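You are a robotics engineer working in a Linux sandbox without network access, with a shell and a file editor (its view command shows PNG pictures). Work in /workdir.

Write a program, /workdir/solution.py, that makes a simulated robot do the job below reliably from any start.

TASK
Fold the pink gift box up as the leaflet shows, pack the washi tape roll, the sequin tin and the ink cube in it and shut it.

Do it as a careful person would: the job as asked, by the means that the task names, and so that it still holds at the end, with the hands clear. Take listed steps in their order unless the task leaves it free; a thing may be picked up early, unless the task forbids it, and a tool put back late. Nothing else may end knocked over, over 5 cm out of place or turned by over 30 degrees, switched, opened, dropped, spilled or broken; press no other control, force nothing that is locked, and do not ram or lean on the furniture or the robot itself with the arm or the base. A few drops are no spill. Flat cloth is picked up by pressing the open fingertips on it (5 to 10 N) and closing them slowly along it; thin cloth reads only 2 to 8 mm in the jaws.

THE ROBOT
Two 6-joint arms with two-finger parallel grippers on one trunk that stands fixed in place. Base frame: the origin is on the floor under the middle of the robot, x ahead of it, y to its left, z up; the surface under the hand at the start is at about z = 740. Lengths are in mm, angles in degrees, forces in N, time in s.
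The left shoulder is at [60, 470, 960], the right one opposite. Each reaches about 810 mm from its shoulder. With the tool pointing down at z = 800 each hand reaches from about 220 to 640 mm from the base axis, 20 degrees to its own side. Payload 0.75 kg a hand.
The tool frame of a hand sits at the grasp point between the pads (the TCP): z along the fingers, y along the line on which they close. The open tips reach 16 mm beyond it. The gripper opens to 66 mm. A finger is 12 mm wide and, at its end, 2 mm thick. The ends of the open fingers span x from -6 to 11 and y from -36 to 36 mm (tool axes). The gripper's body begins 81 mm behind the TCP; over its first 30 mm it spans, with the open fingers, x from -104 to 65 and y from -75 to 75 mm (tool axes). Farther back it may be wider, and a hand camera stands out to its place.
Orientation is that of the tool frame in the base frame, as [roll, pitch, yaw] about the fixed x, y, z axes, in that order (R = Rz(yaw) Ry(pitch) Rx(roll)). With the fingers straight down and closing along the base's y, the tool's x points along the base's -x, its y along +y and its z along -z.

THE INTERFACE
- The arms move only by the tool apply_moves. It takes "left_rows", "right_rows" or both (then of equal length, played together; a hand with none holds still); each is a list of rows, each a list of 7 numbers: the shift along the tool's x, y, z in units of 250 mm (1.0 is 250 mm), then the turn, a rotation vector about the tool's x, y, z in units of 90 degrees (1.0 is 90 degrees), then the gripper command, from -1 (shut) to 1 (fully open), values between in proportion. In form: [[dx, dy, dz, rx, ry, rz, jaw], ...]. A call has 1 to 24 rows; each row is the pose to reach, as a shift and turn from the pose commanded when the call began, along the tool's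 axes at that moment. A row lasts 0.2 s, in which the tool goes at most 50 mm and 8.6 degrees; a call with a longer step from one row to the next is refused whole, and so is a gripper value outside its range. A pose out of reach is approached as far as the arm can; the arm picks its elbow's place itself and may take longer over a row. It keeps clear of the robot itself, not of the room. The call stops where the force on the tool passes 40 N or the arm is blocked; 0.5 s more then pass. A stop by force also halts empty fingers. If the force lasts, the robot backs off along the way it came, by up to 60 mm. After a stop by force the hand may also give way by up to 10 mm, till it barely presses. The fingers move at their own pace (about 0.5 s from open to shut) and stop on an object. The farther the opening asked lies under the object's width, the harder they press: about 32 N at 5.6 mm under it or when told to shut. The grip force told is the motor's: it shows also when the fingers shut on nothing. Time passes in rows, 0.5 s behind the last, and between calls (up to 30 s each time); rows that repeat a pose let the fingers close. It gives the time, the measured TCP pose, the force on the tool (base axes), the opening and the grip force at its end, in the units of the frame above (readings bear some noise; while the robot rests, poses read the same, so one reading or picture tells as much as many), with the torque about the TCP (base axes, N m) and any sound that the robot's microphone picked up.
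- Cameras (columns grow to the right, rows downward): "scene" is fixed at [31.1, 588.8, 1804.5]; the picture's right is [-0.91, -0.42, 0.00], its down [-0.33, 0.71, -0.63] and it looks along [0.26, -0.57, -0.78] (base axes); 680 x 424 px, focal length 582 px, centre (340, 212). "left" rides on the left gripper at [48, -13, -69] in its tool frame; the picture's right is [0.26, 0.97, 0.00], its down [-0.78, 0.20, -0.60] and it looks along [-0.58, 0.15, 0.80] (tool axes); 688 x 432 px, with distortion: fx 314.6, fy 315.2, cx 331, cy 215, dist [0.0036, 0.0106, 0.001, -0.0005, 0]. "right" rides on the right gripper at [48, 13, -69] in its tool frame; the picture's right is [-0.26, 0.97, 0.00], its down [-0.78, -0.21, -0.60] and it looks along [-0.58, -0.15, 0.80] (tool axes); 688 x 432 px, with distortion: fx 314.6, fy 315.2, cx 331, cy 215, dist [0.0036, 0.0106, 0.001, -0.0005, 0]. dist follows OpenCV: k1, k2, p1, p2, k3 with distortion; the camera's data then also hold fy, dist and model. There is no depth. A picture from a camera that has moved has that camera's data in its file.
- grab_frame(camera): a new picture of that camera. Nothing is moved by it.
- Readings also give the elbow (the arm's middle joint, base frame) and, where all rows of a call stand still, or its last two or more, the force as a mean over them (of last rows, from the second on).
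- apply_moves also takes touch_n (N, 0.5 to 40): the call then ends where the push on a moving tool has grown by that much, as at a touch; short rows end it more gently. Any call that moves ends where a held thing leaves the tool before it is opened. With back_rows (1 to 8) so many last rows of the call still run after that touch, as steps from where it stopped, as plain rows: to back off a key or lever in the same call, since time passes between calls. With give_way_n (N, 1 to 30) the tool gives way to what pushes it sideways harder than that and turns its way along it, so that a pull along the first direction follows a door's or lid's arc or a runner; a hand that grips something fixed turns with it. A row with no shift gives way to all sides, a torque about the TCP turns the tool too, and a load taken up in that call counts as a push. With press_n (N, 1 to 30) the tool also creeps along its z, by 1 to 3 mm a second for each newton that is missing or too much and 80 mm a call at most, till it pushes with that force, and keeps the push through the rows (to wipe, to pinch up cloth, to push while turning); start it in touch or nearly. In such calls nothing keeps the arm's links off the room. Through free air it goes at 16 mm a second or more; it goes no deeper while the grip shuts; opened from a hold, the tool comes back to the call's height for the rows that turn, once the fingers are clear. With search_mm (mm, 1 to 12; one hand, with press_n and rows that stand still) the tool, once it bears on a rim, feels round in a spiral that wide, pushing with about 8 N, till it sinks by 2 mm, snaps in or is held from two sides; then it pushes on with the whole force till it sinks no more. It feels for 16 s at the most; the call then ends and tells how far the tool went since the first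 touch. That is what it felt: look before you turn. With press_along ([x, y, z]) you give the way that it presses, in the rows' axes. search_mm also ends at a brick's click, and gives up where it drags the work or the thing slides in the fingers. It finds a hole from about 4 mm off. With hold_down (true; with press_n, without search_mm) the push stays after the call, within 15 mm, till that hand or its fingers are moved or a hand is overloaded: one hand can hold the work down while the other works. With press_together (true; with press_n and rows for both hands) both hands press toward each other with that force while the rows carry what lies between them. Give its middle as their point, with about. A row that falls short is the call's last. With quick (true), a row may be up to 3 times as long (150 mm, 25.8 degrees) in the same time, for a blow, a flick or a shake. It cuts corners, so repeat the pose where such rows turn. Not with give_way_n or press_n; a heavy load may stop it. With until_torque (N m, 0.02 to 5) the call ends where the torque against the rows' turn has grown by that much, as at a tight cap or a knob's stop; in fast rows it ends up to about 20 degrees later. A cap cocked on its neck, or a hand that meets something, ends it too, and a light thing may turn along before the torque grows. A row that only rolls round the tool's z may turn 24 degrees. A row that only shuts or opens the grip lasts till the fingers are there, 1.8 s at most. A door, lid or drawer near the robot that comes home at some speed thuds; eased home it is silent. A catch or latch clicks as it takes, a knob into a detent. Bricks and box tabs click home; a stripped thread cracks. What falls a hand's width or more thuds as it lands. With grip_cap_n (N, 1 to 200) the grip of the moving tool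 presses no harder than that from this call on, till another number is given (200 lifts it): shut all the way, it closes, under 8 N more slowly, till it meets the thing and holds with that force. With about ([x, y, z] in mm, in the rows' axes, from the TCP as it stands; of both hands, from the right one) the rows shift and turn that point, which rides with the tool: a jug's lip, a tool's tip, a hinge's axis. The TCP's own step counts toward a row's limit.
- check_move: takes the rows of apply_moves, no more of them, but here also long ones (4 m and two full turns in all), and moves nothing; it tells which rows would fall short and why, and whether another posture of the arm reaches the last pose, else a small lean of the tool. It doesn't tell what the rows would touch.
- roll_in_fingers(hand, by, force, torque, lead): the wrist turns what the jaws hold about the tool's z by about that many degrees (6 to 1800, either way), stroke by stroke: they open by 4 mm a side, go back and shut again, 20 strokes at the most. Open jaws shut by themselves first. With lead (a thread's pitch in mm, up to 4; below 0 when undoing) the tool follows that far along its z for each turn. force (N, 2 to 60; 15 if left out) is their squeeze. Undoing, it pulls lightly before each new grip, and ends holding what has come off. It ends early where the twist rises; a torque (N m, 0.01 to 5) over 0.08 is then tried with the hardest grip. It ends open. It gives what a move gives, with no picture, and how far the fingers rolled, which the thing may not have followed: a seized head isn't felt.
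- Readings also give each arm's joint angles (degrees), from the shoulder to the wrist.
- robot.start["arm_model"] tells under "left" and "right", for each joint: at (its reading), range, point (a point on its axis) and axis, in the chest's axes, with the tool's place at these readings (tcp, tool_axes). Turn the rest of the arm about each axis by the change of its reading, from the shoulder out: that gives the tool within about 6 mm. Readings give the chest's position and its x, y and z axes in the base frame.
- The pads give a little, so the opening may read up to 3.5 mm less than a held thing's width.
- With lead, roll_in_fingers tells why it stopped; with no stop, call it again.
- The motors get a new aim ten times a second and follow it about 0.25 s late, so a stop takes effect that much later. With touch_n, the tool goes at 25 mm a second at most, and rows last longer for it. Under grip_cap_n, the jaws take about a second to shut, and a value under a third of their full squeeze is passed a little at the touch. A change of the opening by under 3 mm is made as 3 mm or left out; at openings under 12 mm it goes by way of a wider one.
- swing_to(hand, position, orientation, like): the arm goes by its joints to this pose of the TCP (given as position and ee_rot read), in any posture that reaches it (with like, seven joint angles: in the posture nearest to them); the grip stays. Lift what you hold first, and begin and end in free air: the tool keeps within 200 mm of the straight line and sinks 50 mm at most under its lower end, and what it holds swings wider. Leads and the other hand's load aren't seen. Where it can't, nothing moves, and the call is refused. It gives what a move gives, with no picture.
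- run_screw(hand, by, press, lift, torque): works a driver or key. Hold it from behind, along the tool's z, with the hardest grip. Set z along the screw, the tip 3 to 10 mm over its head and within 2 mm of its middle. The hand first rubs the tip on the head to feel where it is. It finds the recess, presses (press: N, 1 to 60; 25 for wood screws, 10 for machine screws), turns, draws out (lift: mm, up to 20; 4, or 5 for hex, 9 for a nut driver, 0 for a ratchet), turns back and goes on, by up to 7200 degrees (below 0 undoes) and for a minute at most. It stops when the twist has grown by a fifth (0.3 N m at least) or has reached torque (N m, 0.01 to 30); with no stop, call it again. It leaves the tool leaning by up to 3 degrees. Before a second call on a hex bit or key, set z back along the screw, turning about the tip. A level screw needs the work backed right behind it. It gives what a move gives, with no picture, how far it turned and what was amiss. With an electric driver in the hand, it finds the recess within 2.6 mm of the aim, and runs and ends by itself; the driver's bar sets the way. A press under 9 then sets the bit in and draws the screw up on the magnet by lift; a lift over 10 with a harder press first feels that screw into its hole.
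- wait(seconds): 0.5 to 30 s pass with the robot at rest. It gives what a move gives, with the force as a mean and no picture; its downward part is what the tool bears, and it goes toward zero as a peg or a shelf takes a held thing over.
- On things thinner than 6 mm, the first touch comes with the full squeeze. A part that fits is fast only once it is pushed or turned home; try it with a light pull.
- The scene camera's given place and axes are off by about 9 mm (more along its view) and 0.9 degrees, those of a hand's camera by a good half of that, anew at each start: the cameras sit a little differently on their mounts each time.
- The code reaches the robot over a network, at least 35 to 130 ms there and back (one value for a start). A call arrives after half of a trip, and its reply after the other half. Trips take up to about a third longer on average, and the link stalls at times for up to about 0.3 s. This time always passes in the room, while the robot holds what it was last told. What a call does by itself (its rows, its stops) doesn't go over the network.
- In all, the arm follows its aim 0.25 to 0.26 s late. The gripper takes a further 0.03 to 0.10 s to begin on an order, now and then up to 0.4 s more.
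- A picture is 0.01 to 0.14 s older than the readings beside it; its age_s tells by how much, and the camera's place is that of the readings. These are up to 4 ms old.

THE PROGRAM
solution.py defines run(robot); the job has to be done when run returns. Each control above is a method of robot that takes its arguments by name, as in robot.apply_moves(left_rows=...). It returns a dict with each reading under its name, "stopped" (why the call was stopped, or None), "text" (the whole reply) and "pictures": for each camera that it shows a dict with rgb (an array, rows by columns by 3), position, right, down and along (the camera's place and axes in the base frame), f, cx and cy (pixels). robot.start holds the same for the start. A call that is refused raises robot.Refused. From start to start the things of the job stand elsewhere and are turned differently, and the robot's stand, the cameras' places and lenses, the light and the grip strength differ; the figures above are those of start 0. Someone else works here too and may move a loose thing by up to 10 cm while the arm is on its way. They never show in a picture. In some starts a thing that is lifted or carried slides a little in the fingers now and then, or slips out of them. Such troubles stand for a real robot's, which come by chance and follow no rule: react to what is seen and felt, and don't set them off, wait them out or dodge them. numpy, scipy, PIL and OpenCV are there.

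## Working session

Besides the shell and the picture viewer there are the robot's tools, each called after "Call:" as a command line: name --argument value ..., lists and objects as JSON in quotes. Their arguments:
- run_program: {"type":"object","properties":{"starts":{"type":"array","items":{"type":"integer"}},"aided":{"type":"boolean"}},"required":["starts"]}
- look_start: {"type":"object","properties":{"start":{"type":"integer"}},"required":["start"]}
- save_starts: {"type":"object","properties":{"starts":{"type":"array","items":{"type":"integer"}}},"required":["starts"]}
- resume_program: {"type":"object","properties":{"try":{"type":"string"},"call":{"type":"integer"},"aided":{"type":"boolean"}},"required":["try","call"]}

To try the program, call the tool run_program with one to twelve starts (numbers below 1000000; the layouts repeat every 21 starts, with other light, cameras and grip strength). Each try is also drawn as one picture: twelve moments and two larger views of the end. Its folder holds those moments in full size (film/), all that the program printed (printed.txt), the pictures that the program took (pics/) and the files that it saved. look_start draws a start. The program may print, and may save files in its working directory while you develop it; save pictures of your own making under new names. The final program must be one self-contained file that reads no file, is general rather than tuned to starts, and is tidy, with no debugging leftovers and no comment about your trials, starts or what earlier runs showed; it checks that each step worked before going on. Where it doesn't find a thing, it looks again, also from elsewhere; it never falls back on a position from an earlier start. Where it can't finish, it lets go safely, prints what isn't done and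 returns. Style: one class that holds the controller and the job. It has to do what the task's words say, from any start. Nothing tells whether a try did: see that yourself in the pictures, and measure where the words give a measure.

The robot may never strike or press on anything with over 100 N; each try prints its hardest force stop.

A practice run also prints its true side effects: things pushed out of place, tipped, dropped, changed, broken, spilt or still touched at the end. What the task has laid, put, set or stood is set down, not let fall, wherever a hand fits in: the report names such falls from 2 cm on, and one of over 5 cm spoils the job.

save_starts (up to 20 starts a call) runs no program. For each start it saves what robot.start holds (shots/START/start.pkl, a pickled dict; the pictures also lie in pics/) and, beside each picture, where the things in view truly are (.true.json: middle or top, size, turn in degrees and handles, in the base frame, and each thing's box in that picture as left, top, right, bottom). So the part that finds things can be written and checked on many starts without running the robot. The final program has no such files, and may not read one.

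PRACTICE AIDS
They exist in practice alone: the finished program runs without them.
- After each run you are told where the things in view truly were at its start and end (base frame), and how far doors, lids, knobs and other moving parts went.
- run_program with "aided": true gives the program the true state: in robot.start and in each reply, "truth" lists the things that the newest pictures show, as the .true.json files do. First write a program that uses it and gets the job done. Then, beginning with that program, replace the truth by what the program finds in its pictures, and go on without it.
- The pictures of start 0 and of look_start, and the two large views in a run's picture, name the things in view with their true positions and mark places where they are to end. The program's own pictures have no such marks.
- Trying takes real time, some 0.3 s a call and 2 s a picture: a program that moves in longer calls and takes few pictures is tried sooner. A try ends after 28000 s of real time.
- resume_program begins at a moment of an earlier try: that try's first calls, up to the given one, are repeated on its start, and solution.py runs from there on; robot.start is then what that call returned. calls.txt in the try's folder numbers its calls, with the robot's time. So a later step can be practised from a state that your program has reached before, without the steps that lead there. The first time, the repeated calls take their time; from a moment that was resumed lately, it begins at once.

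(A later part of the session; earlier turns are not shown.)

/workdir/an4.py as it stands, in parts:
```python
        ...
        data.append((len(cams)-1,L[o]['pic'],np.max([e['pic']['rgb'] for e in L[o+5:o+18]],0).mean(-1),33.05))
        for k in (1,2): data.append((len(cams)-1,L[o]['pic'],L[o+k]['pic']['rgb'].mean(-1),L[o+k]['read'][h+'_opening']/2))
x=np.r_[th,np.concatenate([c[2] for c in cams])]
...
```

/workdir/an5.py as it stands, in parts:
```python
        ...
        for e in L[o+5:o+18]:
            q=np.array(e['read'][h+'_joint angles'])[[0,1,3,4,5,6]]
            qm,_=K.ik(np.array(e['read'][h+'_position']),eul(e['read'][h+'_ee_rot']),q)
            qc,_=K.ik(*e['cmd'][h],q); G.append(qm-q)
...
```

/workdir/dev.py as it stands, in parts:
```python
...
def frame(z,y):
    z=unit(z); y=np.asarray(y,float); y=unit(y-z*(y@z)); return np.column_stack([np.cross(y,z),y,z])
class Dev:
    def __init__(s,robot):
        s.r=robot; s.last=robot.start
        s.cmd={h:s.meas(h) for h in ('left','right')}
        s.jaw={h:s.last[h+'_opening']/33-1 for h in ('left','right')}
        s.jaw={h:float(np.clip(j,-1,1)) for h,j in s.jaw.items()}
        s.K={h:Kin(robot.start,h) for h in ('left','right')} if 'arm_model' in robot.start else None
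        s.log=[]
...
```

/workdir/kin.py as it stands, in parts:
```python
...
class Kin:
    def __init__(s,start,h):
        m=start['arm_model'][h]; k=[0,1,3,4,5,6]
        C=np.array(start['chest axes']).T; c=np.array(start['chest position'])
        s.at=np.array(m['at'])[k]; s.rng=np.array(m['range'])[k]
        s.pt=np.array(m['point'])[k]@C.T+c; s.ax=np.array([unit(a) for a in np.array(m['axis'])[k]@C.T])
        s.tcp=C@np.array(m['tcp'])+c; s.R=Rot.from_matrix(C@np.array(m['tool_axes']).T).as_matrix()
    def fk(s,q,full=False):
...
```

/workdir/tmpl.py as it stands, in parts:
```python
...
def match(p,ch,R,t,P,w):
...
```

```bash
cd /workdir
cat > geo.py <<'E'
import cv2
import numpy as np
from scipy.ndimage import map_coordinates
from scipy.optimize import least_squares
from scipy.spatial.transform import Rotation

HANDS = ("left", "right")
X, Y, Z = np.eye(3)
TABLE_Z = 740.0

# ---------------------------------------------------------------- poses


def unit(v):
    v = np.asarray(v, float)
    return v / np.maximum(np.linalg.norm(v, axis=-1, keepdims=True), 1e-9)


def rot(axis, degrees=None):
    """Rotation about an axis, or by a rotation vector in degrees."""
    v = np.asarray(axis, float) * (1.0 if degrees is None else degrees)
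    return cv2.Rodrigues(np.radians(v))[0]


def rotvec(R):
    return Rotation.from_matrix(R).as_rotvec(degrees=True)


def pose(p=(0, 0, 0), R=np.eye(3)):
    T = np.eye(4)
    T[:3, :3], T[:3, 3] = R, p
    return T


def inv(T):
    return pose(-T[:3, :3].T @ T[:3, 3], T[:3, :3].T)


def apply(T, points):
    return np.asarray(points, float) @ T[:3, :3].T + T[:3, 3]


def turn_about(point, axis, degrees):
    R = rot(axis, degrees)
    return pose(point - R @ point, R)


def shifted(T, shift):
    return pose(shift) @ T


def blend(A, B, u):
    R = A[:3, :3] @ rot(rotvec(A[:3, :3].T @ B[:3, :3]) * u)
    return pose(A[:3, 3] + (B[:3, 3] - A[:3, 3]) * u, R)


def gap(A, B):
    """Distance and angle between two poses."""
    return (np.linalg.norm(A[:3, 3] - B[:3, 3]),
            np.linalg.norm(rotvec(A[:3, :3].T @ B[:3, :3])))


def on_table(x, y, yaw):
    return pose((x, y, TABLE_Z), rot(Z, yaw))


def aim(heading, lean, roll=0.0):
    """Fingers down, leaned towards a heading; at roll 0 the camera trails."""
    return rot(Z, heading) @ rot(Y, -lean) @ np.diag([-1.0, 1, -1]) @ rot(Z, roll)


# ---------------------------------------------------------------- arms

JOINTS = [0, 1, 3, 4, 5, 6]


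def arm_chain(start, hand):
    model = start["arm_model"][hand]
    chest = pose(start["chest position"], np.array(start["chest axes"]).T)
    tool = Rotation.from_matrix(np.array(model["tool_axes"]).T).as_matrix()
    limits = np.array(model["range"])[JOINTS] + [3, -3]
    limits[2, 0] = 19.0
    return dict(at=np.array(model["at"])[JOINTS], limits=limits,
                points=apply(chest, np.array(model["point"])[JOINTS]),
                axes=unit(np.array(model["axis"])[JOINTS] @ chest[:3, :3].T),
                tool=chest @ pose(model["tcp"], tool))


def forward(chain, q):
    """The tool's pose and its Jacobian (mm and rad, per rad) at joint angles q."""
    T, points, axes = np.eye(4), [], []
    for point, axis, angle in zip(chain["points"], chain["axes"], q - chain["at"]):
        points.append(apply(T, point))
        axes.append(T[:3, :3] @ axis)
        T = T @ turn_about(point, axis, angle)
    T = T @ chain["tool"]
    return T, np.vstack([np.cross(axes, T[:3, 3] - points).T, np.transpose(axes)])


def inverse(chain, goal, q):
    """Joint angles near q for a tool pose, and by how much they miss it."""
    weight = np.array([1, 1, 1, 200, 200, 200.0])
    for _ in range(60):
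        T, J = forward(chain, q)
        error = np.r_[goal[:3, 3] - T[:3, 3],
                      np.radians(rotvec(goal[:3, :3] @ T[:3, :3].T))] * weight
        if np.linalg.norm(error) < 0.02:
            break
        J = J * weight[:, None]
        step = np.degrees(np.linalg.solve(J.T @ J + 9 * np.eye(6), J.T @ error))
        q = np.clip(q + step * min(1, 15 / np.abs(step).max()), *chain["limits"].T)
    return q, np.linalg.norm(error)


# ---------------------------------------------------------------- the box
# Box frame: origin on the table under the middle of the floor, y towards the
# front wall, x towards the far side wall.

CARD = 3.0


def both_halves(half):
    return half + [(-x, y) for x, y in half[::-1]]


def box_panels():
    """name: (parent, point on the crease, crease axis, flat outline)."""
    panels = {
        "floor": (None, None, None, both_halves([(81.5, -71.5), (81.5, 71.5)])),
        "front": ("floor", (0, 71.5), X, both_halves([(81.5, 71.5), (81.5, 116.8)])),
        "rim": ("front", (0, 116.8), X, both_halves([(79, 116.8), (79, 123.3)])),
        "inner": ("rim", (0, 123.3), X, both_halves(
            [(79, 123.3), (76.7, 166.3), (64, 166.3), (62, 168.8), (28, 168.8), (26, 166.3)])),
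        "back": ("floor", (0, -71.5), -X, both_halves([(81.5, -116.6), (81.5, -71.5)])),
        "lid": ("back", (0, -116.6), -X, both_halves([(77.8, -249.8), (77.8, -116.6)])),
        "flap": ("lid", (0, -249.8), -X, both_halves([(60, -285), (72, -249.8)])),
    }
    for side, s in (("far", 1), ("near", -1)):
        for name, parent, point, axis, outline in (
            ("side", "floor", (81.5, 0), -s * Y,
             [(81.5, -68.2), (126.6, -68.2), (126.6, 68.2), (81.5, 68.2)]),
            ("front ear", side + " side", (0, 68.2), X,
             [(84.5, 68.2), (124.6, 68.2), (124.6, 106.8), (115.6, 126.8), (84.5, 126.8)]),
            ("back ear", side + " side", (0, -68.2), -X,
             [(84.5, -120), (114.5, -120), (124.6, -101), (124.6, -68.2), (84.5, -68.2)]),
            ("wing", "lid", (77.1, 0), -s * Y,
             [(77.1, -241), (114, -227), (114, -163), (108, -148), (99, -135), (87, -125),
              (77.1, -122)]),
        ):
            panels[side + " " + name] = (parent, (s * point[0], point[1]), axis,
                                         [(s * x, y) for x, y in outline][::s])
    return panels


PANELS = box_panels()
FLAT = dict.fromkeys(list(PANELS)[1:], 0.0)


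def panel_poses(angles):
    """For each panel, the map from the flat blank into the folded box frame."""
    poses = {"floor": np.eye(4)}
    for name, (parent, point, axis, _) in PANELS.items():
        if parent:
            poses[name] = poses[parent] @ turn_about(np.r_[point, CARD / 2], axis, angles[name])
    return poses


def within(outline, points, margin=0.0):
    """Which 2-d points lie in an anticlockwise convex outline, grown by a margin."""
    a = np.asarray(outline, float)
    d = unit(np.roll(a, -1, 0) - a)
    out = np.c_[d[:, 1], -d[:, 0]]
    return (points @ out.T - (a * out).sum(1) <= margin).all(-1)


HULLS = {name: cv2.convexHull(np.float32(p[3]))[:, 0].astype(float) for name, p in PANELS.items()}


def outline_samples(step=3.0):
    """Per panel: points on its rim, the rim's direction, and which lie on a crease."""
    samples = {}
    for name, (_, _, _, outline) in PANELS.items():
        kin = [n for n, p in PANELS.items() if p[0] == name or n == PANELS[name][0]]
        points, along = [], []
        for a, b in zip(np.array(outline, float), np.roll(outline, -1, 0)):
            length = np.linalg.norm(b - a)
            for u in np.arange(2.5, length - 2, step):
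                points.append(a + (b - a) * u / length)
                along.append((b - a) / length)
        points, along = np.array(points), np.array(along)
        beyond = points + np.c_[along[:, 1], -along[:, 0]]
        crease = np.any([within(HULLS[n], beyond) for n in kin], 0)
        samples[name] = (np.c_[points, np.full(len(points), CARD / 2)],
                         np.c_[along, np.zeros(len(points))], crease)
    return samples


RIMS = outline_samples()


def first_hit(poses, eye, targets, skip=None):
    """Where the rays from an eye first meet card; 1 is at the target, inf nowhere."""
    nearest = np.full(len(targets), np.inf)
    for name, T in poses.items():
        if name == skip:
            continue
        back = inv(T)
        origin = apply(back, eye)
        rays = apply(back, targets) - origin
        rise = np.where(np.abs(rays[:, 2]) < 1e-6, 1e-6, rays[:, 2])
        for height in (0.0, CARD):
            u = (height - origin[2]) / rise
            hit = (u > 0) & within(HULLS[name], origin[:2] + u[:, None] * rays[:, :2])
            nearest = np.where(hit, np.minimum(nearest, u), nearest)
    return nearest


# ---------------------------------------------------------------- pictures

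MOUNT = {
    "left": pose((47.7, -12.5, -70.2), np.transpose(
        [(.2556, .9668, .0005), (-.7757, .2056, -.5967), (-.5770, .1521, .8025)])),
    "right": pose((47.7, 12.7, -69.0), np.transpose(
        [(-.2571, .9664, 0), (-.7757, -.2063, -.5964), (-.5764, -.1533, .8027)])),
}


def project(lens, local):
    depth = np.maximum(local[..., 2], 1e-3)
    x, y = np.clip(local[..., 0] / depth, -4, 4), np.clip(local[..., 1] / depth, -4, 4)
    k1, k2, p1, p2, _ = lens.get("dist", np.zeros(5))
    r = x * x + y * y
    grow = 1 + k1 * r + k2 * r * r
    u = x * grow + 2 * p1 * x * y + p2 * (r + 2 * x * x)
    v = y * grow + 2 * p2 * x * y + p1 * (r + 2 * y * y)
    return np.stack([lens["f"] * u + lens["cx"], lens.get("fy", lens["f"]) * v + lens["cy"]], -1)


def sample(image, pixels):
    return map_coordinates(image, [pixels[..., 1], pixels[..., 0]], order=1, cval=np.nan)


def analyse(picture):
    """A picture with its brightness (1 is the table) and its pinkness (1 is the card)."""
    rgb = cv2.GaussianBlur(picture["rgb"].astype(np.float32), (0, 0), 0.7)
    logs = np.log(rgb + 12)
    level = rgb.mean(2)
    magenta = logs[..., 0] + logs[..., 2] - 2 * logs[..., 1]
    white = np.percentile(level, 92)
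    light = rgb.max(2) / white
    view = dict(picture, light=light, grey=logs.mean(2), logs=logs)
    view["pink"] = (magenta - min(np.percentile(magenta[light > 0.6], 15), 0.05)) / 0.4
    return view


def step_edges(image, pixels, normals, reach):
    """Along each normal: where the image falls most steeply, and by how much."""
    s = np.arange(-reach - 1.5, reach + 1.6, 0.5)
    profile = sample(image, pixels[:, None] + normals[:, None] * s[None, :, None])
    fall = np.nan_to_num(profile[:, :-6] - profile[:, 6:])
    near = 1 - 0.25 * (s[3:-3] / reach) ** 2
    k = np.clip((fall * near).argmax(1), 1, fall.shape[1] - 2)
    a, b, c = (fall[np.arange(len(k)), k + i] for i in (-1, 0, 1))
    offset = s[k + 3] + 0.25 * np.clip((a - c) / np.minimum(a - 2 * b + c, -1e-9), -2, 2)
    return pixels + normals * offset[:, None], b


def image_normals(lens, local, along, outward):
    pixels = project(lens, local)
    tangent = unit(project(lens, local + 0.2 * along) - pixels)
    normals = np.c_[tangent[:, 1], -tangent[:, 0]]
    side = ((project(lens, local + 0.2 * outward) - pixels) * normals).sum(1)
    return pixels, normals * np.where(side < 0, -1, 1)[:, None]


def card_edges(view, camera, angles, reach, names=PANELS):
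    """Match the card's outline, seen from a camera pose in the box frame.

    Gives (panel, flat points, pixels, normals) for each panel with matches.
    """
    poses, to_camera, matches = panel_poses(angles), inv(camera), []
    for name in names:
        points, along, crease = RIMS[name]
        eye = apply(inv(poses[name]), camera[:3, 3])
        out = np.cross(along, Z)
        rays = points - eye
        side = unit(np.cross(along, rays))
        side *= np.where((side * out).sum(1) < 0, -1, 1)[:, None]
        points = points + np.where(crease[:, None], side, Z * np.sign(side[:, 2:])) * CARD / 2
        placed = apply(poses[name], points)
        spread = (reach + 2) * np.linalg.norm(rays, axis=1, keepdims=True) / view["f"]
        clear = np.ones(len(points), bool)
        for away in (0.8, spread):
            clear &= np.isinf(first_hit(poses, camera[:3, 3], apply(poses[name], points + side * away)))
        T = to_camera @ poses[name]
        local = apply(to_camera, placed)
        clear &= local[:, 2] > 25
        if not clear.any():
            continue
        pixels, normals = image_normals(view, local[clear], along[clear] @ T[:3, :3].T,
                                        side[clear] @ T[:3, :3].T)
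        found, fall = step_edges(view["pink"], pixels, normals, reach)
        inner, outer = found - 3 * normals, found + 3 * normals
        good = ((fall > 0.25) & (sample(view["pink"], inner) > 0.5)
                & (sample(view["pink"], outer) < 0.5)
                & (sample(view["light"], inner) > 0.4) & (sample(view["light"], outer) > 0.4))
        if good.any():
            matches.append((name, points[clear][good], found[good], normals[good]))
    return matches


def edge_errors(view, camera, poses, matches):
    to_camera = inv(camera)
    errors = [((project(view, apply(to_camera @ poses[name], points)) - found) * normals).sum(1)
              for name, points, found, normals in matches]
    return np.concatenate(errors + [[]])


def softened(errors, scale):
    """Errors reshaped so that least squares on them ignores outliers."""
    return np.sign(errors) * np.sqrt(np.log1p((errors / scale) ** 2))


def finger_outline(opening):
    """Points, directions and outward normals of the fingers' outline near the tips."""
    points, along, outward = [], [], []
    for s in (-1, 1):
        y = s * (opening / 2 + 0.3)
        for u in np.arange(2.0, 24, 2):
            points += [(-2 - 0.19 * u, y, 16.3 - u), (8.1 + 0.21 * u, y + s * (1.3 + 0.43 * u), 16.3 - u)]
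            along += [(-0.19, 0, -1), (0.21, s * 0.43, -1)]
            outward += [-X, X]
        for x in np.linspace(0, 6, 8):
            points.append((x, y, 16.3))
            along.append(X)
            outward.append(Z)
    return np.array(points), np.array(along), np.array(outward)


def nudged(T, change):
    """A pose shifted and turned in place by a 6-vector (mm, degrees)."""
    return pose(T[:3, 3] + change[:3], rot(change[3:6]) @ T[:3, :3])


def table_view(view, camera, layer, height, cell, corner=(150, -480), size=(600, 880)):
    """A layer of a picture mapped onto a level grid (rows x, columns y); NaN if unseen."""
    x, y = (c + np.arange(0, n, cell) for c, n in zip(corner, size))
    grid = np.stack(np.broadcast_arrays(x[:, None], y[None], TABLE_Z + height), -1)
    local = apply(inv(camera), grid)
    return np.where(local[..., 2] > 25, sample(layer, project(view, local)), np.nan), x, y


def find_blank(views):
    """Rough place (x, y, yaw) of the flat blank in (view, camera) pairs, and the match."""
    cell, votes = 4.0, 0.0
    for view, camera in views:
        layer = np.where(view["light"] > 0.4, np.where(view["pink"] > 0.5, 1.0, -1.0), 0.0)
        grid, xs, ys = table_view(view, camera, layer, CARD, cell)
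        votes = votes + np.nan_to_num(grid)
    votes = np.float32(np.clip(votes, -1, 1))
    half, best = 85, (-np.inf, None)
    for yaw in np.arange(-60, 60.1, 1.5):
        shape = np.zeros((2 * half + 1, 2 * half + 1), np.float32)
        for hull in HULLS.values():
            corners = (hull @ rot(Z, yaw)[:2, :2].T)[:, ::-1] / cell + half
            cv2.fillConvexPoly(shape, np.int32(corners * 16), 1.0, shift=4)
        kernel = 2 * shape - cv2.dilate(shape, np.ones((13, 13)))
        score = cv2.filter2D(votes, -1, kernel, borderType=cv2.BORDER_CONSTANT) / np.abs(kernel).sum()
        i, j = np.unravel_index(score.argmax(), score.shape)
        if score[i, j] > best[0]:
            best = (score[i, j], np.array([xs[i], ys[j], yaw]))
    return best[1], best[0]
E
cat > t1.py <<'E'
from geo import *
import pickle,json,time
np.set_printoptions(precision=1,suppress=True,linewidth=200)
def given(p): return pose(p['position'],np.transpose([p['right'],p['down'],p['along']]))
for i in range(20):
    s=pickle.load(open(f'shots/{i}/start.pkl','rb')); t=time.time()
    b=[t for t in json.load(open(f'shots/{i}/pics/000_scene.true.json'))['things'] if t['name']=='pink gift box'][0]
    tr=np.r_[b['centre'][:2],(b['yaw']+360)%360-180]
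    V=[(analyse(p),given(p)) for p in s['pictures'].values()]
    x,sc=find_blank(V); x1,sc1=find_blank(V[:1])
    v=V[2][0]; pk=v['pink'][v['light']>.4]
    print(i,x-tr,round(sc,2),x1-tr,round(sc1,2),np.percentile(pk,[10,85]),round(time.time()-t,1))
E
python3 t1.py
```

```text
0 [ 6.   0.  -2.5] 0.72 [-2.   4.   0.5] 0.52 [-0.   0.9] 0.5
1 [ 5. -3.  0.] 0.94 [ 5. -3.  0.] 0.94 [-0.1  0.9] 0.5
2 [10.  2.  0.] 0.86 [14.  -2.  -1.5] 0.89 [-0.   0.9] 0.5
3 [ -2. -19.  -2.] 0.83 [ -2.  -23.   -0.5] 0.9 [-0.   0.9] 0.5
4 [ -4.  -27.   -0.5] 0.76 [  0.  -35.   -0.5] 0.72 [-0.   0.9] 0.5
5 [24. -6. -2.] 0.81 [ 24.  -10.   -0.5] 0.92 [-0.1  0.9] 0.5
6 [ 1.  19.  -0.5] 0.79 [ 1.  23.  -0.5] 0.57 [-0.   0.9] 0.5
7 [20.  21.   1.5] 0.83 [12. 17.  0.] 0.71 [-0.   0.9] 0.5
8 [11.  -7.   0.5] 0.9 [ 15.  -11.    0.5] 0.94 [-0.   0.9] 0.5
9 [-7. 15.  3.] 0.84 [-11.  15.   0.] 0.92 [-0.   0.9] 0.5
10 [ 1. 16. -2.] 0.84 [ 5.  16.  -0.5] 0.8 [-0.   0.9] 0.5
11 [19.  12.   1.5] 0.81 [23.  16.   1.5] 0.82 [-0.   0.9] 0.5
12 [-12. -11.   2.] 0.78 [ -8. -19.   2.] 0.84 [-0.   0.9] 0.5
13 [-14.  -9.   0.] 0.84 [-10.  -5.   0.] 0.82 [-0.   0.9] 0.5
14 [3. 1. 2.] 0.93 [ 7. -3.  2.] 0.94 [-0.1  0.9] 0.5
15 [ 8. 12.  0.] 0.85 [4. 0. 0.] 0.93 [-0.   0.9] 0.5
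16 [ 4.   7.  -2.5] 0.64 [-16.    7.    0.5] 0.42 [-0.   0.9] 0.5
17 [ 7.  20.  -2.5] 0.84 [ 3. 28. -1.] 0.76 [-0.1  0.9] 0.5
18 [ 28.  -12.    0.5] 0.7 [ 28.  -12.    0.5] 0.86 [-0.   0.9] 0.5
19 [ 3.  3. -1.] 0.79 [ 7.  -1.   0.5] 0.63 [-0.   0.9] 0.5
```

```bash
cd /workdir; cat > core.py <<'E'
from geo import *

STICTION = np.array([0.13, 0.8, 0.45, 0.2, 0.2, 0.2])
SIGN = {"left": 1, "right": -1}


class Failed(Exception):
    """A step of the job that could not be done."""


class Job:
    def __init__(self, robot):
        self.robot = robot
        self.chain = {h: arm_chain(robot.start, h) for h in HANDS}
        self.offset = {h: np.zeros(6) for h in HANDS}
        self.mount = dict(MOUNT)
        self.jaw = {h: robot.start[h + "_opening"] for h in HANDS}
        self.lead = {h: np.zeros(6) for h in HANDS}
        self.q, self.aimed, self.order = {}, {}, {}
        self.read(robot.start)
        for hand in HANDS:
            self.anchor(hand)
        self.box, self.angles = None, dict(FLAT)

    # ------------------------------------------------------------ moving

    def read(self, reply):
        self.reply = reply
        for hand in HANDS:
            R = Rotation.from_euler("xyz", reply[hand + "_ee_rot"], degrees=True).as_matrix()
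            told = np.array(reply[hand + "_joint angles"])[JOINTS]
            q, miss = inverse(self.chain[hand], pose(reply[hand + "_position"], R), told)
            self.q[hand] = q if miss < 1 and np.abs(q - told).max() < 1 else told

    def anchor(self, hand):
        """Take the arm to be resting freely where it is read."""
        self.aimed[hand] = self.q[hand].copy()
        self.order[hand] = self.q[hand] + self.lead[hand]

    def tool(self, hand, q=None):
        q = self.q[hand] if q is None else q
        return forward(self.chain[hand], q + self.offset[hand])[0]

    def joints_for(self, hand, goal, near=None):
        near = self.aimed[hand] if near is None else near
        q, miss = inverse(self.chain[hand], goal, near + self.offset[hand])
        return q - self.offset[hand], miss

    def line(self, hand, goals, speed):
        """Poses a row apart through the goals, from where the hand is aimed."""
        here, poses = self.tool(hand, self.aimed[hand]), []
        for goal in goals:
            distance, angle = gap(here, goal)
            n = int(max(distance / (0.2 * speed), angle / min(5.5, 0.08 * speed))) + 1
            poses += [blend(here, goal, (i + 1) / n) for i in range(n)]
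            here = goal
        return poses

    def move(self, speed=140, jaw=None, free=True, rest=1, options=None, **goals):
        """Take one or both hands through lists of tool poses."""
        self.jaw.update(jaw or {})
        plans = {}
        for hand, path in goals.items():
            q, lead, plans[hand] = self.aimed[hand], self.lead[hand], []
            for T in self.line(hand, path, speed):
                nxt, miss = self.joints_for(hand, T, q)
                if miss > 8:
                    raise Failed(f"the {hand} hand cannot reach {T[:3, 3].round()}")
                lead = np.clip(lead + 12 * (nxt - q), -STICTION, STICTION)
                q = nxt
                plans[hand].append((q, lead))
        count = max(map(len, plans.values())) + rest
        for first in range(0, count, 24):
            rows = {}
            for hand, plan in plans.items():
                base = inv(forward(self.chain[hand], self.order[hand])[0])
                rows[hand + "_rows"] = []
                for i in range(first, min(count, first + 24)):
                    q, lead = plan[min(i, len(plan) - 1)]
                    step = base @ forward(self.chain[hand], q + lead)[0]
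                    rows[hand + "_rows"].append(
                        [*step[:3, 3] / 250, *rotvec(step[:3, :3]) / 90,
                         float(np.clip(self.jaw[hand] / 33 - 1, -1, 1))])
                self.aimed[hand], self.lead[hand], self.order[hand] = q, lead, q + lead
            self.read(self.robot.apply_moves(**rows, **(options or {})))
            stopped = self.reply["stopped"] or "out of reach" in self.reply["text"]
            if stopped:
                break
        if stopped or free:
            for hand in plans:
                self.anchor(hand)
        return not stopped

    def settle(self, hand, goal, within=0.8):
        """Bring a free hand accurately to a pose."""
        for _ in range(4):
            distance, angle = gap(self.tool(hand), goal)
            if distance < within and angle < 1:
                break
            self.move(**{hand: [goal]})

    # ------------------------------------------------------------ seeing

    def look(self, hand):
        view = analyse(self.robot.grab_frame(camera=hand)["pictures"][hand])
        view.update(hand=hand, q=self.q.get(hand), opening=self.reply.get(hand + "_opening"))
        return view

    def camera(self, view):
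        hand = view.get("hand")
        if hand in HANDS:
            return self.tool(hand, view["q"]) @ self.mount[hand]
        return pose(view["position"], np.transpose([view["right"], view["down"], view["along"]]))

    def viewpoint(self, hand, target, R, distance):
        """The tool pose that shows a target in the clear part of the picture."""
        sight = unit([-0.36, 0.1 * SIGN[hand], 0.93])
        return pose(target - R @ (MOUNT[hand][:3, 3] + distance * sight), R)

    def fit_mount(self, hand, views):
        """Place the camera on the hand from the outline of the open fingers."""
        grey = np.max([v["light"] for v in views], 0)
        points, along, outward = finger_outline(np.median([v["opening"] for v in views]))
        shift = np.zeros(3)
        for reach in (40, 25, 12, 6, 3):
            T = inv(shifted(MOUNT[hand], shift))
            pixels, normals = image_normals(views[0], apply(T, points), along @ T[:3, :3].T,
                                            outward @ T[:3, :3].T)
            found, rise = step_edges(-np.minimum(grey, 0.7), pixels, normals, reach)
            good = rise > 0.12

            def errors(mount):
                offsets = project(views[0], apply(inv(mount), points)) - found
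                return (offsets * normals).sum(1)[good]

            shift = least_squares(lambda s: np.r_[softened(
                errors(shifted(MOUNT[hand], s)), reach / 4), s / 10], shift).x
        return shift, errors

    def calibrate(self, views, place):
        """Fit joint offsets, camera mounts and the blank's place to pictures of it."""
        fingers, x = {}, np.r_[np.zeros(24), place]
        for k, hand in enumerate(HANDS):
            x[12 * k + 6:12 * k + 9], fingers[hand] = self.fit_mount(
                hand, [v for v in views if v["hand"] == hand])
        spread = np.tile([0.7, 0.7, 0.7, 2.5, 2.5, 2.5, 5, 5, 5, 0.5, 0.5, 0.5], 2)
        poses = panel_poses(FLAT)

        def adopt(x):
            for k, hand in enumerate(HANDS):
                self.offset[hand] = x[12 * k:12 * k + 6]
                self.mount[hand] = nudged(MOUNT[hand], x[12 * k + 6:12 * k + 12])
            self.box = on_table(*x[24:])

        def errors(x):
            adopt(x)
            seen = [softened(edge_errors(v, inv(self.box) @ self.camera(v), poses, m), scale) / 2
                    for v, m in zip(views, matches)]
            return np.concatenate(seen + [softened(fingers[h](self.mount[h]), 0.5) for h in HANDS]
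                                  + [x[:24] / spread])

        adopt(x)
        matches = [self.lock_on(view)[1] for view in views]
        for scale in (8, 2, 0.7, 0.7):
            x = least_squares(errors, x, max_nfev=8).x
            adopt(x)
            if scale < 1:
                matches = [card_edges(v, inv(self.box) @ self.camera(v), FLAT, 4) for v in views]
        return [edge_errors(v, inv(self.box) @ self.camera(v), poses, m) for v, m in zip(views, matches)]

    def lock_on(self, view):
        """Match the flat blank in one picture whose camera is known only roughly."""
        camera = self.camera(view)
        place, score = find_blank([(view, camera)])
        start = inv(on_table(*place)) @ camera
        poses, change = panel_poses(FLAT), np.zeros(6)
        for reach in (20, 12, 8, 4):
            matches = card_edges(view, nudged(start, change), FLAT, reach)
            change = least_squares(lambda c: np.r_[
                softened(edge_errors(view, nudged(start, c), poses, matches), reach / 5),
                c / [5, 5, 5, 1.5, 1.5, 1.5]], change, max_nfev=10).x
        return nudged(start, change), matches

    def survey(self):
        first = [dict(analyse(p), hand=h, q=self.q.get(h)) for h, p in self.robot.start["pictures"].items()]
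        place, score = find_blank([(v, self.camera(v)) for v in first])
        box, views = on_table(*place), []
        for hand in HANDS:
            s, other = SIGN[hand], HANDS[SIGN[hand] > 0]
            self.move(**{other: [pose((330, -s * 290, 980), aim(s * 40, 15))]}, jaw={other: 66})
            for heading, lean, roll, distance, y in ((50, 12, 0, 290, -30), (55, 25, 70, 270, -20),
                                                     (55, 25, -70, 270, -20), (80, 35, 0, 220, -20),
                                                     (25, 20, 20, 200, 0)):
                target = apply(box, (0, y - 45 * (s < 0), 0))
                goal = self.viewpoint(hand, target, aim(-s * heading, lean, s * roll), distance)
                while self.joints_for(hand, goal)[1] > 0.5:
                    goal = shifted(goal, 10 * unit(self.chain[hand]["points"][1] - goal[:3, 3]))
                self.move(**{hand: [goal]}, jaw={hand: 66})
                views.append(self.look(hand))
        return views, place
E
cat > exp.py <<'E'
from core import *
import pickle,time
np.set_printoptions(precision=1,suppress=True,linewidth=200)
class Exp(Job):
    log=[]
    def rel(s,h): return inv(s.box)@s.tool(h)
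    def tip(s,h,f=0):
        return apply(s.rel(h),(3,f*s.reply[h+'_opening']/2,16.3))
    def say(s,h,tag=''):
        r=s.reply; C=s.tool(h,s.order[h]); 
        print(f"{tag} t{r['clock']} {h[0]} tip",s.tip(h),'cmd-meas',s.box[:3,:3].T@(C[:3,3]-s.tool(h)[:3,3]),'dq',np.round(s.order[h]-s.q[h],2).tolist(),'F',s.box[:3,:3].T@r[h+'_contact_force'],'op',r[h+'_opening'],r['stopped'] or '',[l for l in r['text'].split('\n') if not l.startswith(('left_','right_','chest','clock','left joints','right joints'))] or '')
    def look(s,h):
        v=Job.look(s,h); s.log.append(dict(view={k:x for k,x in v.items() if k not in('pink','light','grey','logs')},cam=s.camera(v),box=s.box,angles=dict(s.angles),tools={k:s.tool(k) for k in HANDS},jaw={k:s.reply[k+'_opening'] for k in HANDS},truth=s.truth)); return v
    def dump(s): pickle.dump(s.log,open('log.pkl','wb'))
    def state(s): return dict(offset=s.offset,mount=s.mount,box=s.box,angles=s.angles,lead=s.lead,order=s.order,aimed=s.aimed,jaw=s.jaw,chain=s.chain)
    def keep(s,name): pickle.dump(s.state(),open(f'/workdir/st_{name}.pkl','wb')); print('KEEP',name,'call',s.robot.n)
    def setup(s):
        t=time.time(); views,place=s.survey(); E=s.calibrate(views,place)
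        print('cal',[(len(e),round(float(np.median(np.abs(e))),2)) for e in E],s.box[:3,3],rotvec(s.box[:3,:3])[2].round(1),s.offset,[ (s.mount[h]-MOUNT[h])[:3,3] for h in HANDS],round(time.time()-t))
    @property
    def truth(s): return s.robot.truth
    def show(s,tag=''):
        T=s.truth
        if T is None: return
        T=T if isinstance(T,list) else T['things']
        print(tag,'TRUTH',[(t['centre'],t['yaw']-180 if t['yaw']>0 else t['yaw']+180,t['tilt']) for t in T if t['name']=='pink gift box'],{t['name'][14:]:t['now'] for t in T if 'now' in t and abs(t['now'])>.4})
class Wrap:
    def __init__(s,r): s.r=r; s.start=r.start; s.Refused=r.Refused; s.n=0; s.truth=r.start.get('truth')
    def __getattr__(s,k):
        f=getattr(s.r,k)
        def g(**a):
            s.n+=1; o=f(**a)
            if o.get('truth') is not None: s.truth=o['truth']
            return o
        return g
def resume(robot,name,cls=Exp):
    st=pickle.load(open(f'/workdir/st_{name}.pkl','rb'))
    j=cls.__new__(cls); j.robot=Wrap(robot); j.__dict__.update(st); j.q={}; j.read(robot.start); return j
def tipped(R,tip,f=0,opening=0):
    """tool pose (box frame) putting finger f's tip at tip"""
    return pose(np.array(tip,float)-R@np.array([3,f*opening/2,16.3]),R)
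E
cat > solution.py <<'E'
import sys; sys.path.insert(0,'/workdir')
from exp import *
def run(robot):
    j=Exp(Wrap(robot)); j.setup()
    j.move(right=[pose((330,-290,980),aim(40,15))]); j.keep('cal')
    B=j.box
    for h,s in (('left',1),('right',-1)):
        R=aim(-s*55,30)
        j.move(**{h:[B@tipped(R,(0,0,60))]},jaw={h:0}); j.say(h,'above')
        j.move(**{h:[B@tipped(R,(0,0,20))]}); j.say(h,'20')
        j.settle(h,B@tipped(R,(0,0,20))); j.say(h,'settled')
        for z in (10,6,3,0,-4,-8,-12,-18):
            j.move(**{h:[B@tipped(R,(0,0,z))]},free=False,speed=50); j.say(h,f'z{z}')
        for x,y in ((8,0),(16,0),(24,0),(0,0),(0,8),(0,16),(0,24)):
            j.move(**{h:[B@tipped(R,(x,y,-18))]},free=False,speed=50); j.say(h,f'xy{x},{y}')
        j.move(**{h:[B@tipped(R,(0,24,60))]}); j.say(h,'up')
        j.move(**{h:[pose((330,s*290,980),aim(-s*40,15))]})
        j.look('scene'); j.show()
    j.dump()
E
```

```text
(no output)
```

Call:
run_program --starts '[3]' --aided true

```text
start 3: the program ran to its end; ended at 113 s after 71 calls; force stops 0; side effects: none; picture: runs/006_start3/film.png
truly, at the start (base frame, mm): pink gift box middle [416.0, 35.0, 741.0], turned 179.0 degrees; washi tape roll middle [380.0, -333.0, 750.0], turned -89.0 degrees; pink gift box inside top [416.0, 33.0, 743.0], turned 179.0 degrees; sequin tin middle [453.0, -317.0, 750.0], turned -84.0 degrees; ink cube middle [537.0, -336.0, 750.0], turned -82.0 degrees; pink gift box right side middle [312.0, 37.0, 741.0], turned to 0.0 degrees (shut 90.0, open 0.0); price board middle [409.0, -487.0, 777.0], turned -90.0 degrees; ball nut middle [329.0, -455.0, 752.0], turned -90.0 degrees; pink gift box right front ear middle [314.0, 134.0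, 741.0], turned to -0.0 degrees (shut 90.0, open 0.0); pink gift box lid flap middle [411.0, -233.0, 741.0], turned to 0.0 degrees (shut 90.0, open 0.0); pink gift box front wall middle [418.0, 129.0, 741.0], turned to -0.0 degrees (shut 90.0, open 0.0); pink gift box right back ear middle [310.0, -57.0, 741.0], turned to 0.0 degrees (shut 90.0, open 0.0); header sign middle [489.0, -487.0, 779.0], turned -90.0 degrees; pink gift box wall top middle [419.0, 155.0, 741.0], turned to -0.0 degrees (shut 90.0, open 0.0); pink gift box back wall middle [414.0, -59.0, 741.0], turned to -0.0 degrees (shut 90.0, open 0.0); stand post middle [574.0, -452.0, 835.0], turned -90.0 degrees
truly, at the end (base frame, mm): pink gift box middle [430.0, 71.0, 741.0], turned -180.0 degrees; washi tape roll middle [380.0, -333.0, 750.0], turned -89.0 degrees; pink gift box inside top [430.0, 69.0, 743.0], turned -180.0 degrees; sequin tin middle [453.0, -317.0, 750.0], turned -84.0 degrees; ink cube middle [537.0, -336.0, 750.0], turned -82.0 degrees; pink gift box right front ear middle [326.0, 168.0, 742.0], turned to 0.2 degrees (shut 90.0, open 0.0); pink gift box inner wall middle [430.0, 217.0, 742.0], turned to -0.0 degrees (shut 90.0, open 0.0); pink gift box lid flap middle [431.0, -197.0, 741.0], turned to 0.0 degrees (shut 90.0, open 0.0); ball nut middle [329.0, -455.0, 752.0], turned -90.0 degrees; pink gift box wall top middle [430.0, 191.0, 742.0], turned to -0.0 degrees (shut 90.0, open 0.0); pink gift box front wall middle [430.0, 165.0, 742.0], turned to 0.0 degrees (shut 90.0, open 0.0); pink gift box right lid wing middle [336.0, -115.0, 742.0], turned to 0.1 degrees (shut 90.0, open 0.0); price board middle [409.0, -487.0, 777.0], turned -90.0 degrees; pink gift box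 lid middle [430.0, -112.0, 742.0], turned to -0.1 degrees (shut 90.0, open 0.0); header sign middle [489.0, -487.0, 779.0], turned -90.0 degrees; ball nut middle [329.0, -519.0, 752.0], turned -90.0 degrees
truly, parts that move: pink gift box right side turns from 90 (shut) to 0 (open) degrees: 0 at the start, 0 to 0.3 on the way, 0.3 at the end; pink gift box right front ear turns from 90 (shut) to 0 (open) degrees: -0 at the start, -0 to 0.2 on the way, 0.2 at the end; pink gift box lid flap turns from 90 (shut) to 0 (open) degrees: 0 at the start, 0 to 0 on the way, 0 at the end; pink gift box front wall turns from 90 (shut) to 0 (open) degrees: -0 at the start, -0 to 0.2 on the way, 0 at the end; pink gift box right back ear turns from 90 (shut) to 0 (open) degrees: 0 at the start, 0 to 0.3 on the way, 0.3 at the end; pink gift box wall top turns from 90 (shut) to 0 (open) degrees: -0 at the start, -0 to -0 on the way, -0 at the end; pink gift box back wall turns from 90 (shut) to 0 (open) degrees: -0 at the start, -0 to 0.1 on the way, 0 at the end; pink gift box right lid wing turns from 90 (shut) to 0 (open) degrees: 0 at the start, 0 to 0.1 on the way, 0.1 at the end
 [ 0.2 -2.5 51.1] cmd-meas [-1.   0.4 -6.1] dq [0.13, 0.8, -0.45, -0.2, 0.2, -0.2] F [-3.6 -5.6  0.6] op 0.0  
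20 t88.3 r tip [-0.3 -0.6 19.6] cmd-meas [ -1.8  -4.5 -10.9] dq [-0.13, 0.8, 0.45, 0.2, -0.2, -0.2] F [-0.1  1.4  2.2] op 0.0  
settled t92.3 r tip [ 0.7 -2.2 18.5] cmd-meas [ 1.5 -0.8  5. ] dq [-0.13, -0.69, 0.45, -0.2, -0.2, 0.2] F [ 3.5  6.1 -3.2] op 0.0  
z10 t93.2 r tip [ 1.6  3.7 13.4] cmd-meas [-2.2 -2.4 -8.9] dq [0.06, 0.72, 0.26, -0.15, -0.26, 0.09] F [-4.1 -6.1  1.9] op 0.0  
z6 t94.2 r tip [1.  2.7 8.7] cmd-meas [-1.6 -1.6 -8.2] dq [0.07, 0.73, 0.2, -0.22, -0.51, 0.15] F [-3.5 -4.7  2.3] op 0.0  
z3 t95.2 r tip [1.2 2.9 6.1] cmd-meas [-1.8 -1.8 -8.6] dq [0.07, 0.74, 0.28, -0.24, -0.6, 0.18] F [-3.6 -5.1  2.8] op 0.0  
z0 t96.2 r tip [1.8 4.2 6. ] cmd-meas [ -2.3  -3.1 -11.5] dq [0.06, 0.99, 0.27, -0.33, -0.44, 0.18] F [-2.7 -3.4  4.2] op 0.0  
z-4 t97.2 r tip [2.6 5.6 6.2] cmd-meas [ -3.2  -4.4 -15.6] dq [0.06, 1.36, 0.3, -0.31, -0.43, 0.17] F [-5.1 -6.   8.6] op 0.0  
z-8 t98.2 r tip [4.  7.4 6.1] cmd-meas [ -4.5  -6.1 -19.4] dq [0.06, 1.57, 0.57, -0.3, -0.52, 0.18] F [-4.2 -7.1 10.8] op 0.0  
z-12 t99.2 r tip [4.7 8.8 5.7] cmd-meas [ -5.2  -7.4 -23.1] dq [0.1, 1.94, 0.44, -0.7, -0.25, 0.69] F [-5.3 -6.1 12.6] op 0.0  
z-18 t100.2 r tip [ 6.6 11.4  5.9] cmd-meas [ -7.   -9.9 -29.2] dq [0.1, 2.39, 0.62, -0.68, -0.19, 0.71] F [-4.7 -6.7 17.1] op 0.0  
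xy8,0 t101.2 r tip [10.  15.4  6.1] cmd-meas [ -1.3 -16.2 -30.1] dq [-0.76, 2.27, 0.82, 0.04, 0.21, -0.19] F [-6.5 -7.4 17.9] op 0.0  
xy16,0 t102.2 r tip [14.1 18.4  5.5] cmd-meas [  2.5 -19.2 -29.6] dq [-1.21, 2.11, 1.06, 0.07, 0.03, -0.55] F [-6.9 -7.6 16.6] op 0.0  
xy24,0 t103.2 r tip [17.9 20.5  5.9] cmd-meas [  6.7 -21.3 -30. ] dq [-1.68, 2.3, 0.65, 0.4, 0.34, -1.1] F [-8.8 -7.4 17. ] op 0.0  
xy0,0 t104.6 r tip [11.2  9.1  6.1] cmd-meas [-11.2  -7.2 -17.5] dq [0.46, 0.7, 1.69, 0.13, -0.18, 0.1] F [5.8 6.5 7. ] op 0.0  
xy0,8 t105.6 r tip [13.8 15.2  5.8] cmd-meas [-14.8  -7.  -29.8] dq [0.68, 2.16, 1.05, 0.65, -0.1, -0.2] F [-5.  -9.7 18.3] op 0.0  
xy0,16 t106.6 r tip [16.  21.6  5.8] cmd-meas [-16.9  -5.3 -29.9] dq [0.93, 2.19, 0.89, 0.55, 0.13, 0.02] F [ -4.4 -10.3  16.1] op 0.0  
xy0,24 t107.6 r tip [17.5 28.   5.8] cmd-meas [-18.4  -3.9 -30. ] dq [1.08, 2.22, 0.77, 0.79, 0.22, -0.15] F [-4.6 -9.9 15.9] op 0.0  
up t109.0 r tip [-2.7 27.4 61.1] cmd-meas [ 0.4  4.1 11.4] dq [0.13, -0.8, -0.45, 0.2, 0.2, -0.2] F [ 1.2  2.4 -3.9] op 0.0  
 TRUTH [([430.0, 71.0, 741.0], 0.0, 0)] {}
```

```bash
cd /workdir; head -22 runs/006_start3/printed.txt | cut -c1-420
```

```text
cal [(241, 0.27), (246, 0.23), (237, 0.18), (199, 0.18), (168, 0.3), (248, 0.18), (226, 0.25), (224, 0.33), (207, 0.33), (177, 0.26)] [422.9  30.4 740. ] -1.5 {'left': array([ 0.3,  0.3, -0.3,  0.2, -2.1,  0.6]), 'right': array([ 0.1,  0.1, -0.1, -2. , -0.7, -0.4])} [array([-0.8, -3.6,  5. ]), array([-0.7, -1. , -4.7])] 59
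KEEP cal call 25
above t60.2 l tip [-0.8  1.  54.7] cmd-meas [-0.2 -1.9 -4.9] dq [0.13, 0.8, -0.45, 0.2, -0.2, -0.2] F [-3.8  4.8  2. ] op 0.0  
20 t61.4 l tip [ 0.9  1.2 18.4] cmd-meas [ -4.4   2.8 -10. ] dq [0.13, 0.8, 0.45, 0.2, -0.2, -0.2] F [-0.1  0.9  2.1] op 0.0  
settled t63.4 l tip [ 0.3  0.1 20.1] cmd-meas [-0.5 -1.2  6.3] dq [0.13, -0.8, 0.21, -0.2, 0.2, 0.2] F [ 4.1 -4.4 -4.3] op 0.0  
z10 t64.6 l tip [ 0.8 -1.2 11.4] cmd-meas [ 0.7  1.3 -6.4] dq [-0.09, 0.83, -0.29, -0.31, -0.15, 0.17] F [-4.7  5.3  2.1] op 0.0  
z6 t65.6 l tip [-0.  -0.1  7.4] cmd-meas [ 1.4  0.3 -6.4] dq [-0.07, 0.93, -0.31, -0.15, -0.65, 0.04] F [-2.7  3.8  2.5] op 0.0  
z3 t66.6 l tip [ 0.5 -0.6  6. ] cmd-meas [ 0.9  0.8 -8. ] dq [-0.05, 1.09, -0.31, -0.25, -0.62, 0.13] F [-4.7  5.1  5.3] op 0.0  
z0 t67.6 l tip [ 2.  -2.   5.9] cmd-meas [ -0.6   2.1 -10.9] dq [-0.05, 1.27, -0.14, -0.11, -0.55, -0.03] F [-5.1  4.5  7.4] op 0.0  
z-4 t68.6 l tip [ 3.1 -3.2  5.9] cmd-meas [ -1.6   3.3 -14.8] dq [-0.08, 1.66, -0.13, 0.12, -0.53, -0.3] F [-5.   6.7 11.4] op 0.0  
z-8 t69.6 l tip [ 4.8 -4.9  5.8] cmd-meas [ -3.3   4.9 -18.8] dq [-0.05, 1.94, 0.13, 0.07, -0.68, -0.26] F [-5.6  6.2 13.3] op 0.0  
z-12 t70.6 l tip [ 6.6 -7.   5.7] cmd-meas [ -4.9   7.  -22.7] dq [-0.08, 2.21, 0.27, 0.11, -0.48, -0.36] F [-8.1  6.9 17.4] op 0.0  
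z-18 t71.6 l tip [ 8.9 -9.2  6. ] cmd-meas [ -7.1   9.1 -28.8] dq [-0.07, 2.74, 0.47, 0.37, -0.59, -0.65] F [-8.5  8.6 20.8] op 0.0  
xy8,0 t72.6 l tip [ 12.  -12.6   6.1] cmd-meas [ -3.5  13.1 -29.6] dq [-0.48, 2.81, 0.21, -1.63, -0.04, 1.5] F [-9.1  7.5 20.2] op 0.0  
xy16,0 t73.6 l tip [ 17. -16.   6.] cmd-meas [ -0.5  16.5 -29.6] dq [-0.99, 2.7, 0.37, -0.91, -0.01, 0.43] F [-9.8  7.7 20.7] op 0.0  
xy24,0 t74.6 l tip [ 21.7 -18.6   6. ] cmd-meas [  2.8  19.1 -29.6] dq [-1.43, 2.72, 0.26, -0.74, 0.09, 0.15] F [-11.4   6.1  20. ] op 0.0  
xy0,0 t76.0 l tip [12.7 -6.5  6.1] cmd-meas [-12.5   4.9 -18.1] dq [0.64, 1.16, 1.16, -0.62, -0.03, 0.63] F [ 7.3 -5.5  6.6] op 0.0  
xy0,8 t77.0 l tip [ 8.8 -2.7  6.3] cmd-meas [ -6.9  10.6 -18.2] dq [-0.18, 1.13, 1.34, -0.22, -0.23, 0.23] F [ 6.  -6.6  6.4] op 0.0  
xy0,16 t78.0 l tip [5.7 2.1 6.1] cmd-meas [ -3.9  13.8 -18.1] dq [-0.68, 1.11, 1.43, 0.35, -0.28, -0.42] F [ 6.2 -7.6  7.3] op 0.0  
xy0,24 t79.0 l tip [3.7 8.7 6.2] cmd-meas [ -1.9  15.3 -18.3] dq [-0.96, 1.21, 1.36, 0.59, -0.32, -0.75] F [ 4.6 -7.9  6.5] op 0.0  
up t80.4 l tip [ 0.3 25.7 61. ] cmd-meas [ 3.9 -2.   9.9] dq [-0.13, -0.8, -0.45, -0.2, 0.2, 0.2] F [-0.6  0.6 -4. ] op 0.0  
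 TRUTH [([419.0, 49.0, 741.0], 0.0, 0)] {}
```

```bash
cd /workdir
python3 - <<'E'
s=open('core.py').read()
s=s.replace('''SIGN =''','''STIFFNESS = np.array([90, 265, 227, 25, 37, 20.0])
SIGN =''')
s=s.replace('''def move(self, speed=140, jaw=None, free=True, rest=1, options=None, **goals):''','''def move(self, speed=140, jaw=None, free=True, rest=1, options=None, push=None, **goals):''')
s=s.replace('''            for T in self.line(hand, path, speed):
                nxt, miss = self.joints_for(hand, T, q)
''','''            poses, load = self.line(hand, path, speed), self.load[hand]
            force = np.array((push or {}).get(hand, (0, 0, 0)), float)
            poses += poses[-1:] * int(np.linalg.norm(force - load) / 4 + 1 - len(poses))
            for i, T in enumerate(poses):
                nxt, miss = self.joints_for(hand, T, q)
''')
s=s.replace('''                lead = np.clip(lead + 12 * (nxt - q), -STICTION, STICTION)
                q = nxt
                plans[hand].append((q, lead))
''','''                lead = np.clip(lead + 12 * (nxt - q), -STICTION, STICTION)
                q = nxt
                now = load + (force - load) * min(1, 4 * (i + 1) / max(np.linalg.norm(force - load), 4))
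                strain = np.degrees(now @ forward(self.chain[hand], q)[1][:3] / 1000 / STIFFNESS)
                plans[hand].append((q, lead, strain))
            self.load[hand] = force
''')
s=s.replace('''                    q, lead = plan[min(i, len(plan) - 1)]
                    step = base @ forward(self.chain[hand], q + lead)[0]''','''                    q, lead, strain = plan[min(i, len(plan) - 1)]
                    step = base @ forward(self.chain[hand], q + lead + strain)[0]''')
s=s.replace("q, lead, q + lead\n","q, lead, q + lead + strain\n")
s=s.replace("        self.q, self.aimed","        self.load = {h: np.zeros(3) for h in HANDS}\n        self.q, self.aimed")
open('core.py','w').write(s)
s=open('exp.py').read()
s=s.replace("chain=s.chain)","chain=s.chain,load=s.load)").replace("j.__dict__.update(st)","j.load={h:np.zeros(3) for h in HANDS}; j.__dict__.update(st)")
open('exp.py','w').write(s)
E
cat > solution.py <<'E'
import sys; sys.path.insert(0,'/workdir')
from exp import *
def run(robot):
    j=resume(robot,'cal')
    B=j.box; b=B[:3,:3]
    R=aim(70,35)
    j.move(right=[B@tipped(R,(-35,-55,60)),B@tipped(R,(-35,-55,15))],jaw={'right':0})
    j.move(right=[B@tipped(R,(-35,-55,5.8))],push={'right':(0,0,-12)},free=False,speed=40); j.say('right','hold')
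    R=aim(-90,35); 
    f=1 if R[0,1]<0 else -1
    P=lambda x,z,y=45:B@tipped(R,(x,y,z),f,66)
    j.move(left=[P(-137,90),P(-137,20)],jaw={'left':66}); j.say('left','above')
    j.look('left')
    j.move(left=[P(-135,2.8)],push={'left':(0,0,-1)},free=False,speed=40); j.say('left','down')
    j.move(left=[P(-126.6,2.8)],push={'left':b@(4,0,-1)},free=False,speed=40); j.say('left','edge')
    j.look('left'); j.show()
    for a in (10,20,35,50):
        t=np.radians(a)
        j.move(left=[P(-81.5-45*np.cos(t),2.8+45*np.sin(t)*(1 if a<30 else .75))],push={'left':b@(3,0,1)},free=False,speed=30); j.say('left',f'lift{a}')
        j.look('left'); j.show()
    j.say('right')
    for x,z in ((-83,30),(-74,33),(-66,32),(-58,28)):
        j.move(left=[P(x,z)],push={'left':b@(1,0,0)},free=False,speed=40); j.say('left',f'x{x}')
        j.look('left'); j.look('scene'); j.show()
        j.move(left=[P(-112,30)],speed=60)
        j.look('left'); j.look('scene'); j.show('released')
    j.robot.wait(seconds=30); j.look('scene'); j.show('30 s')
    j.dump()
E
```

```text
(no output)
```

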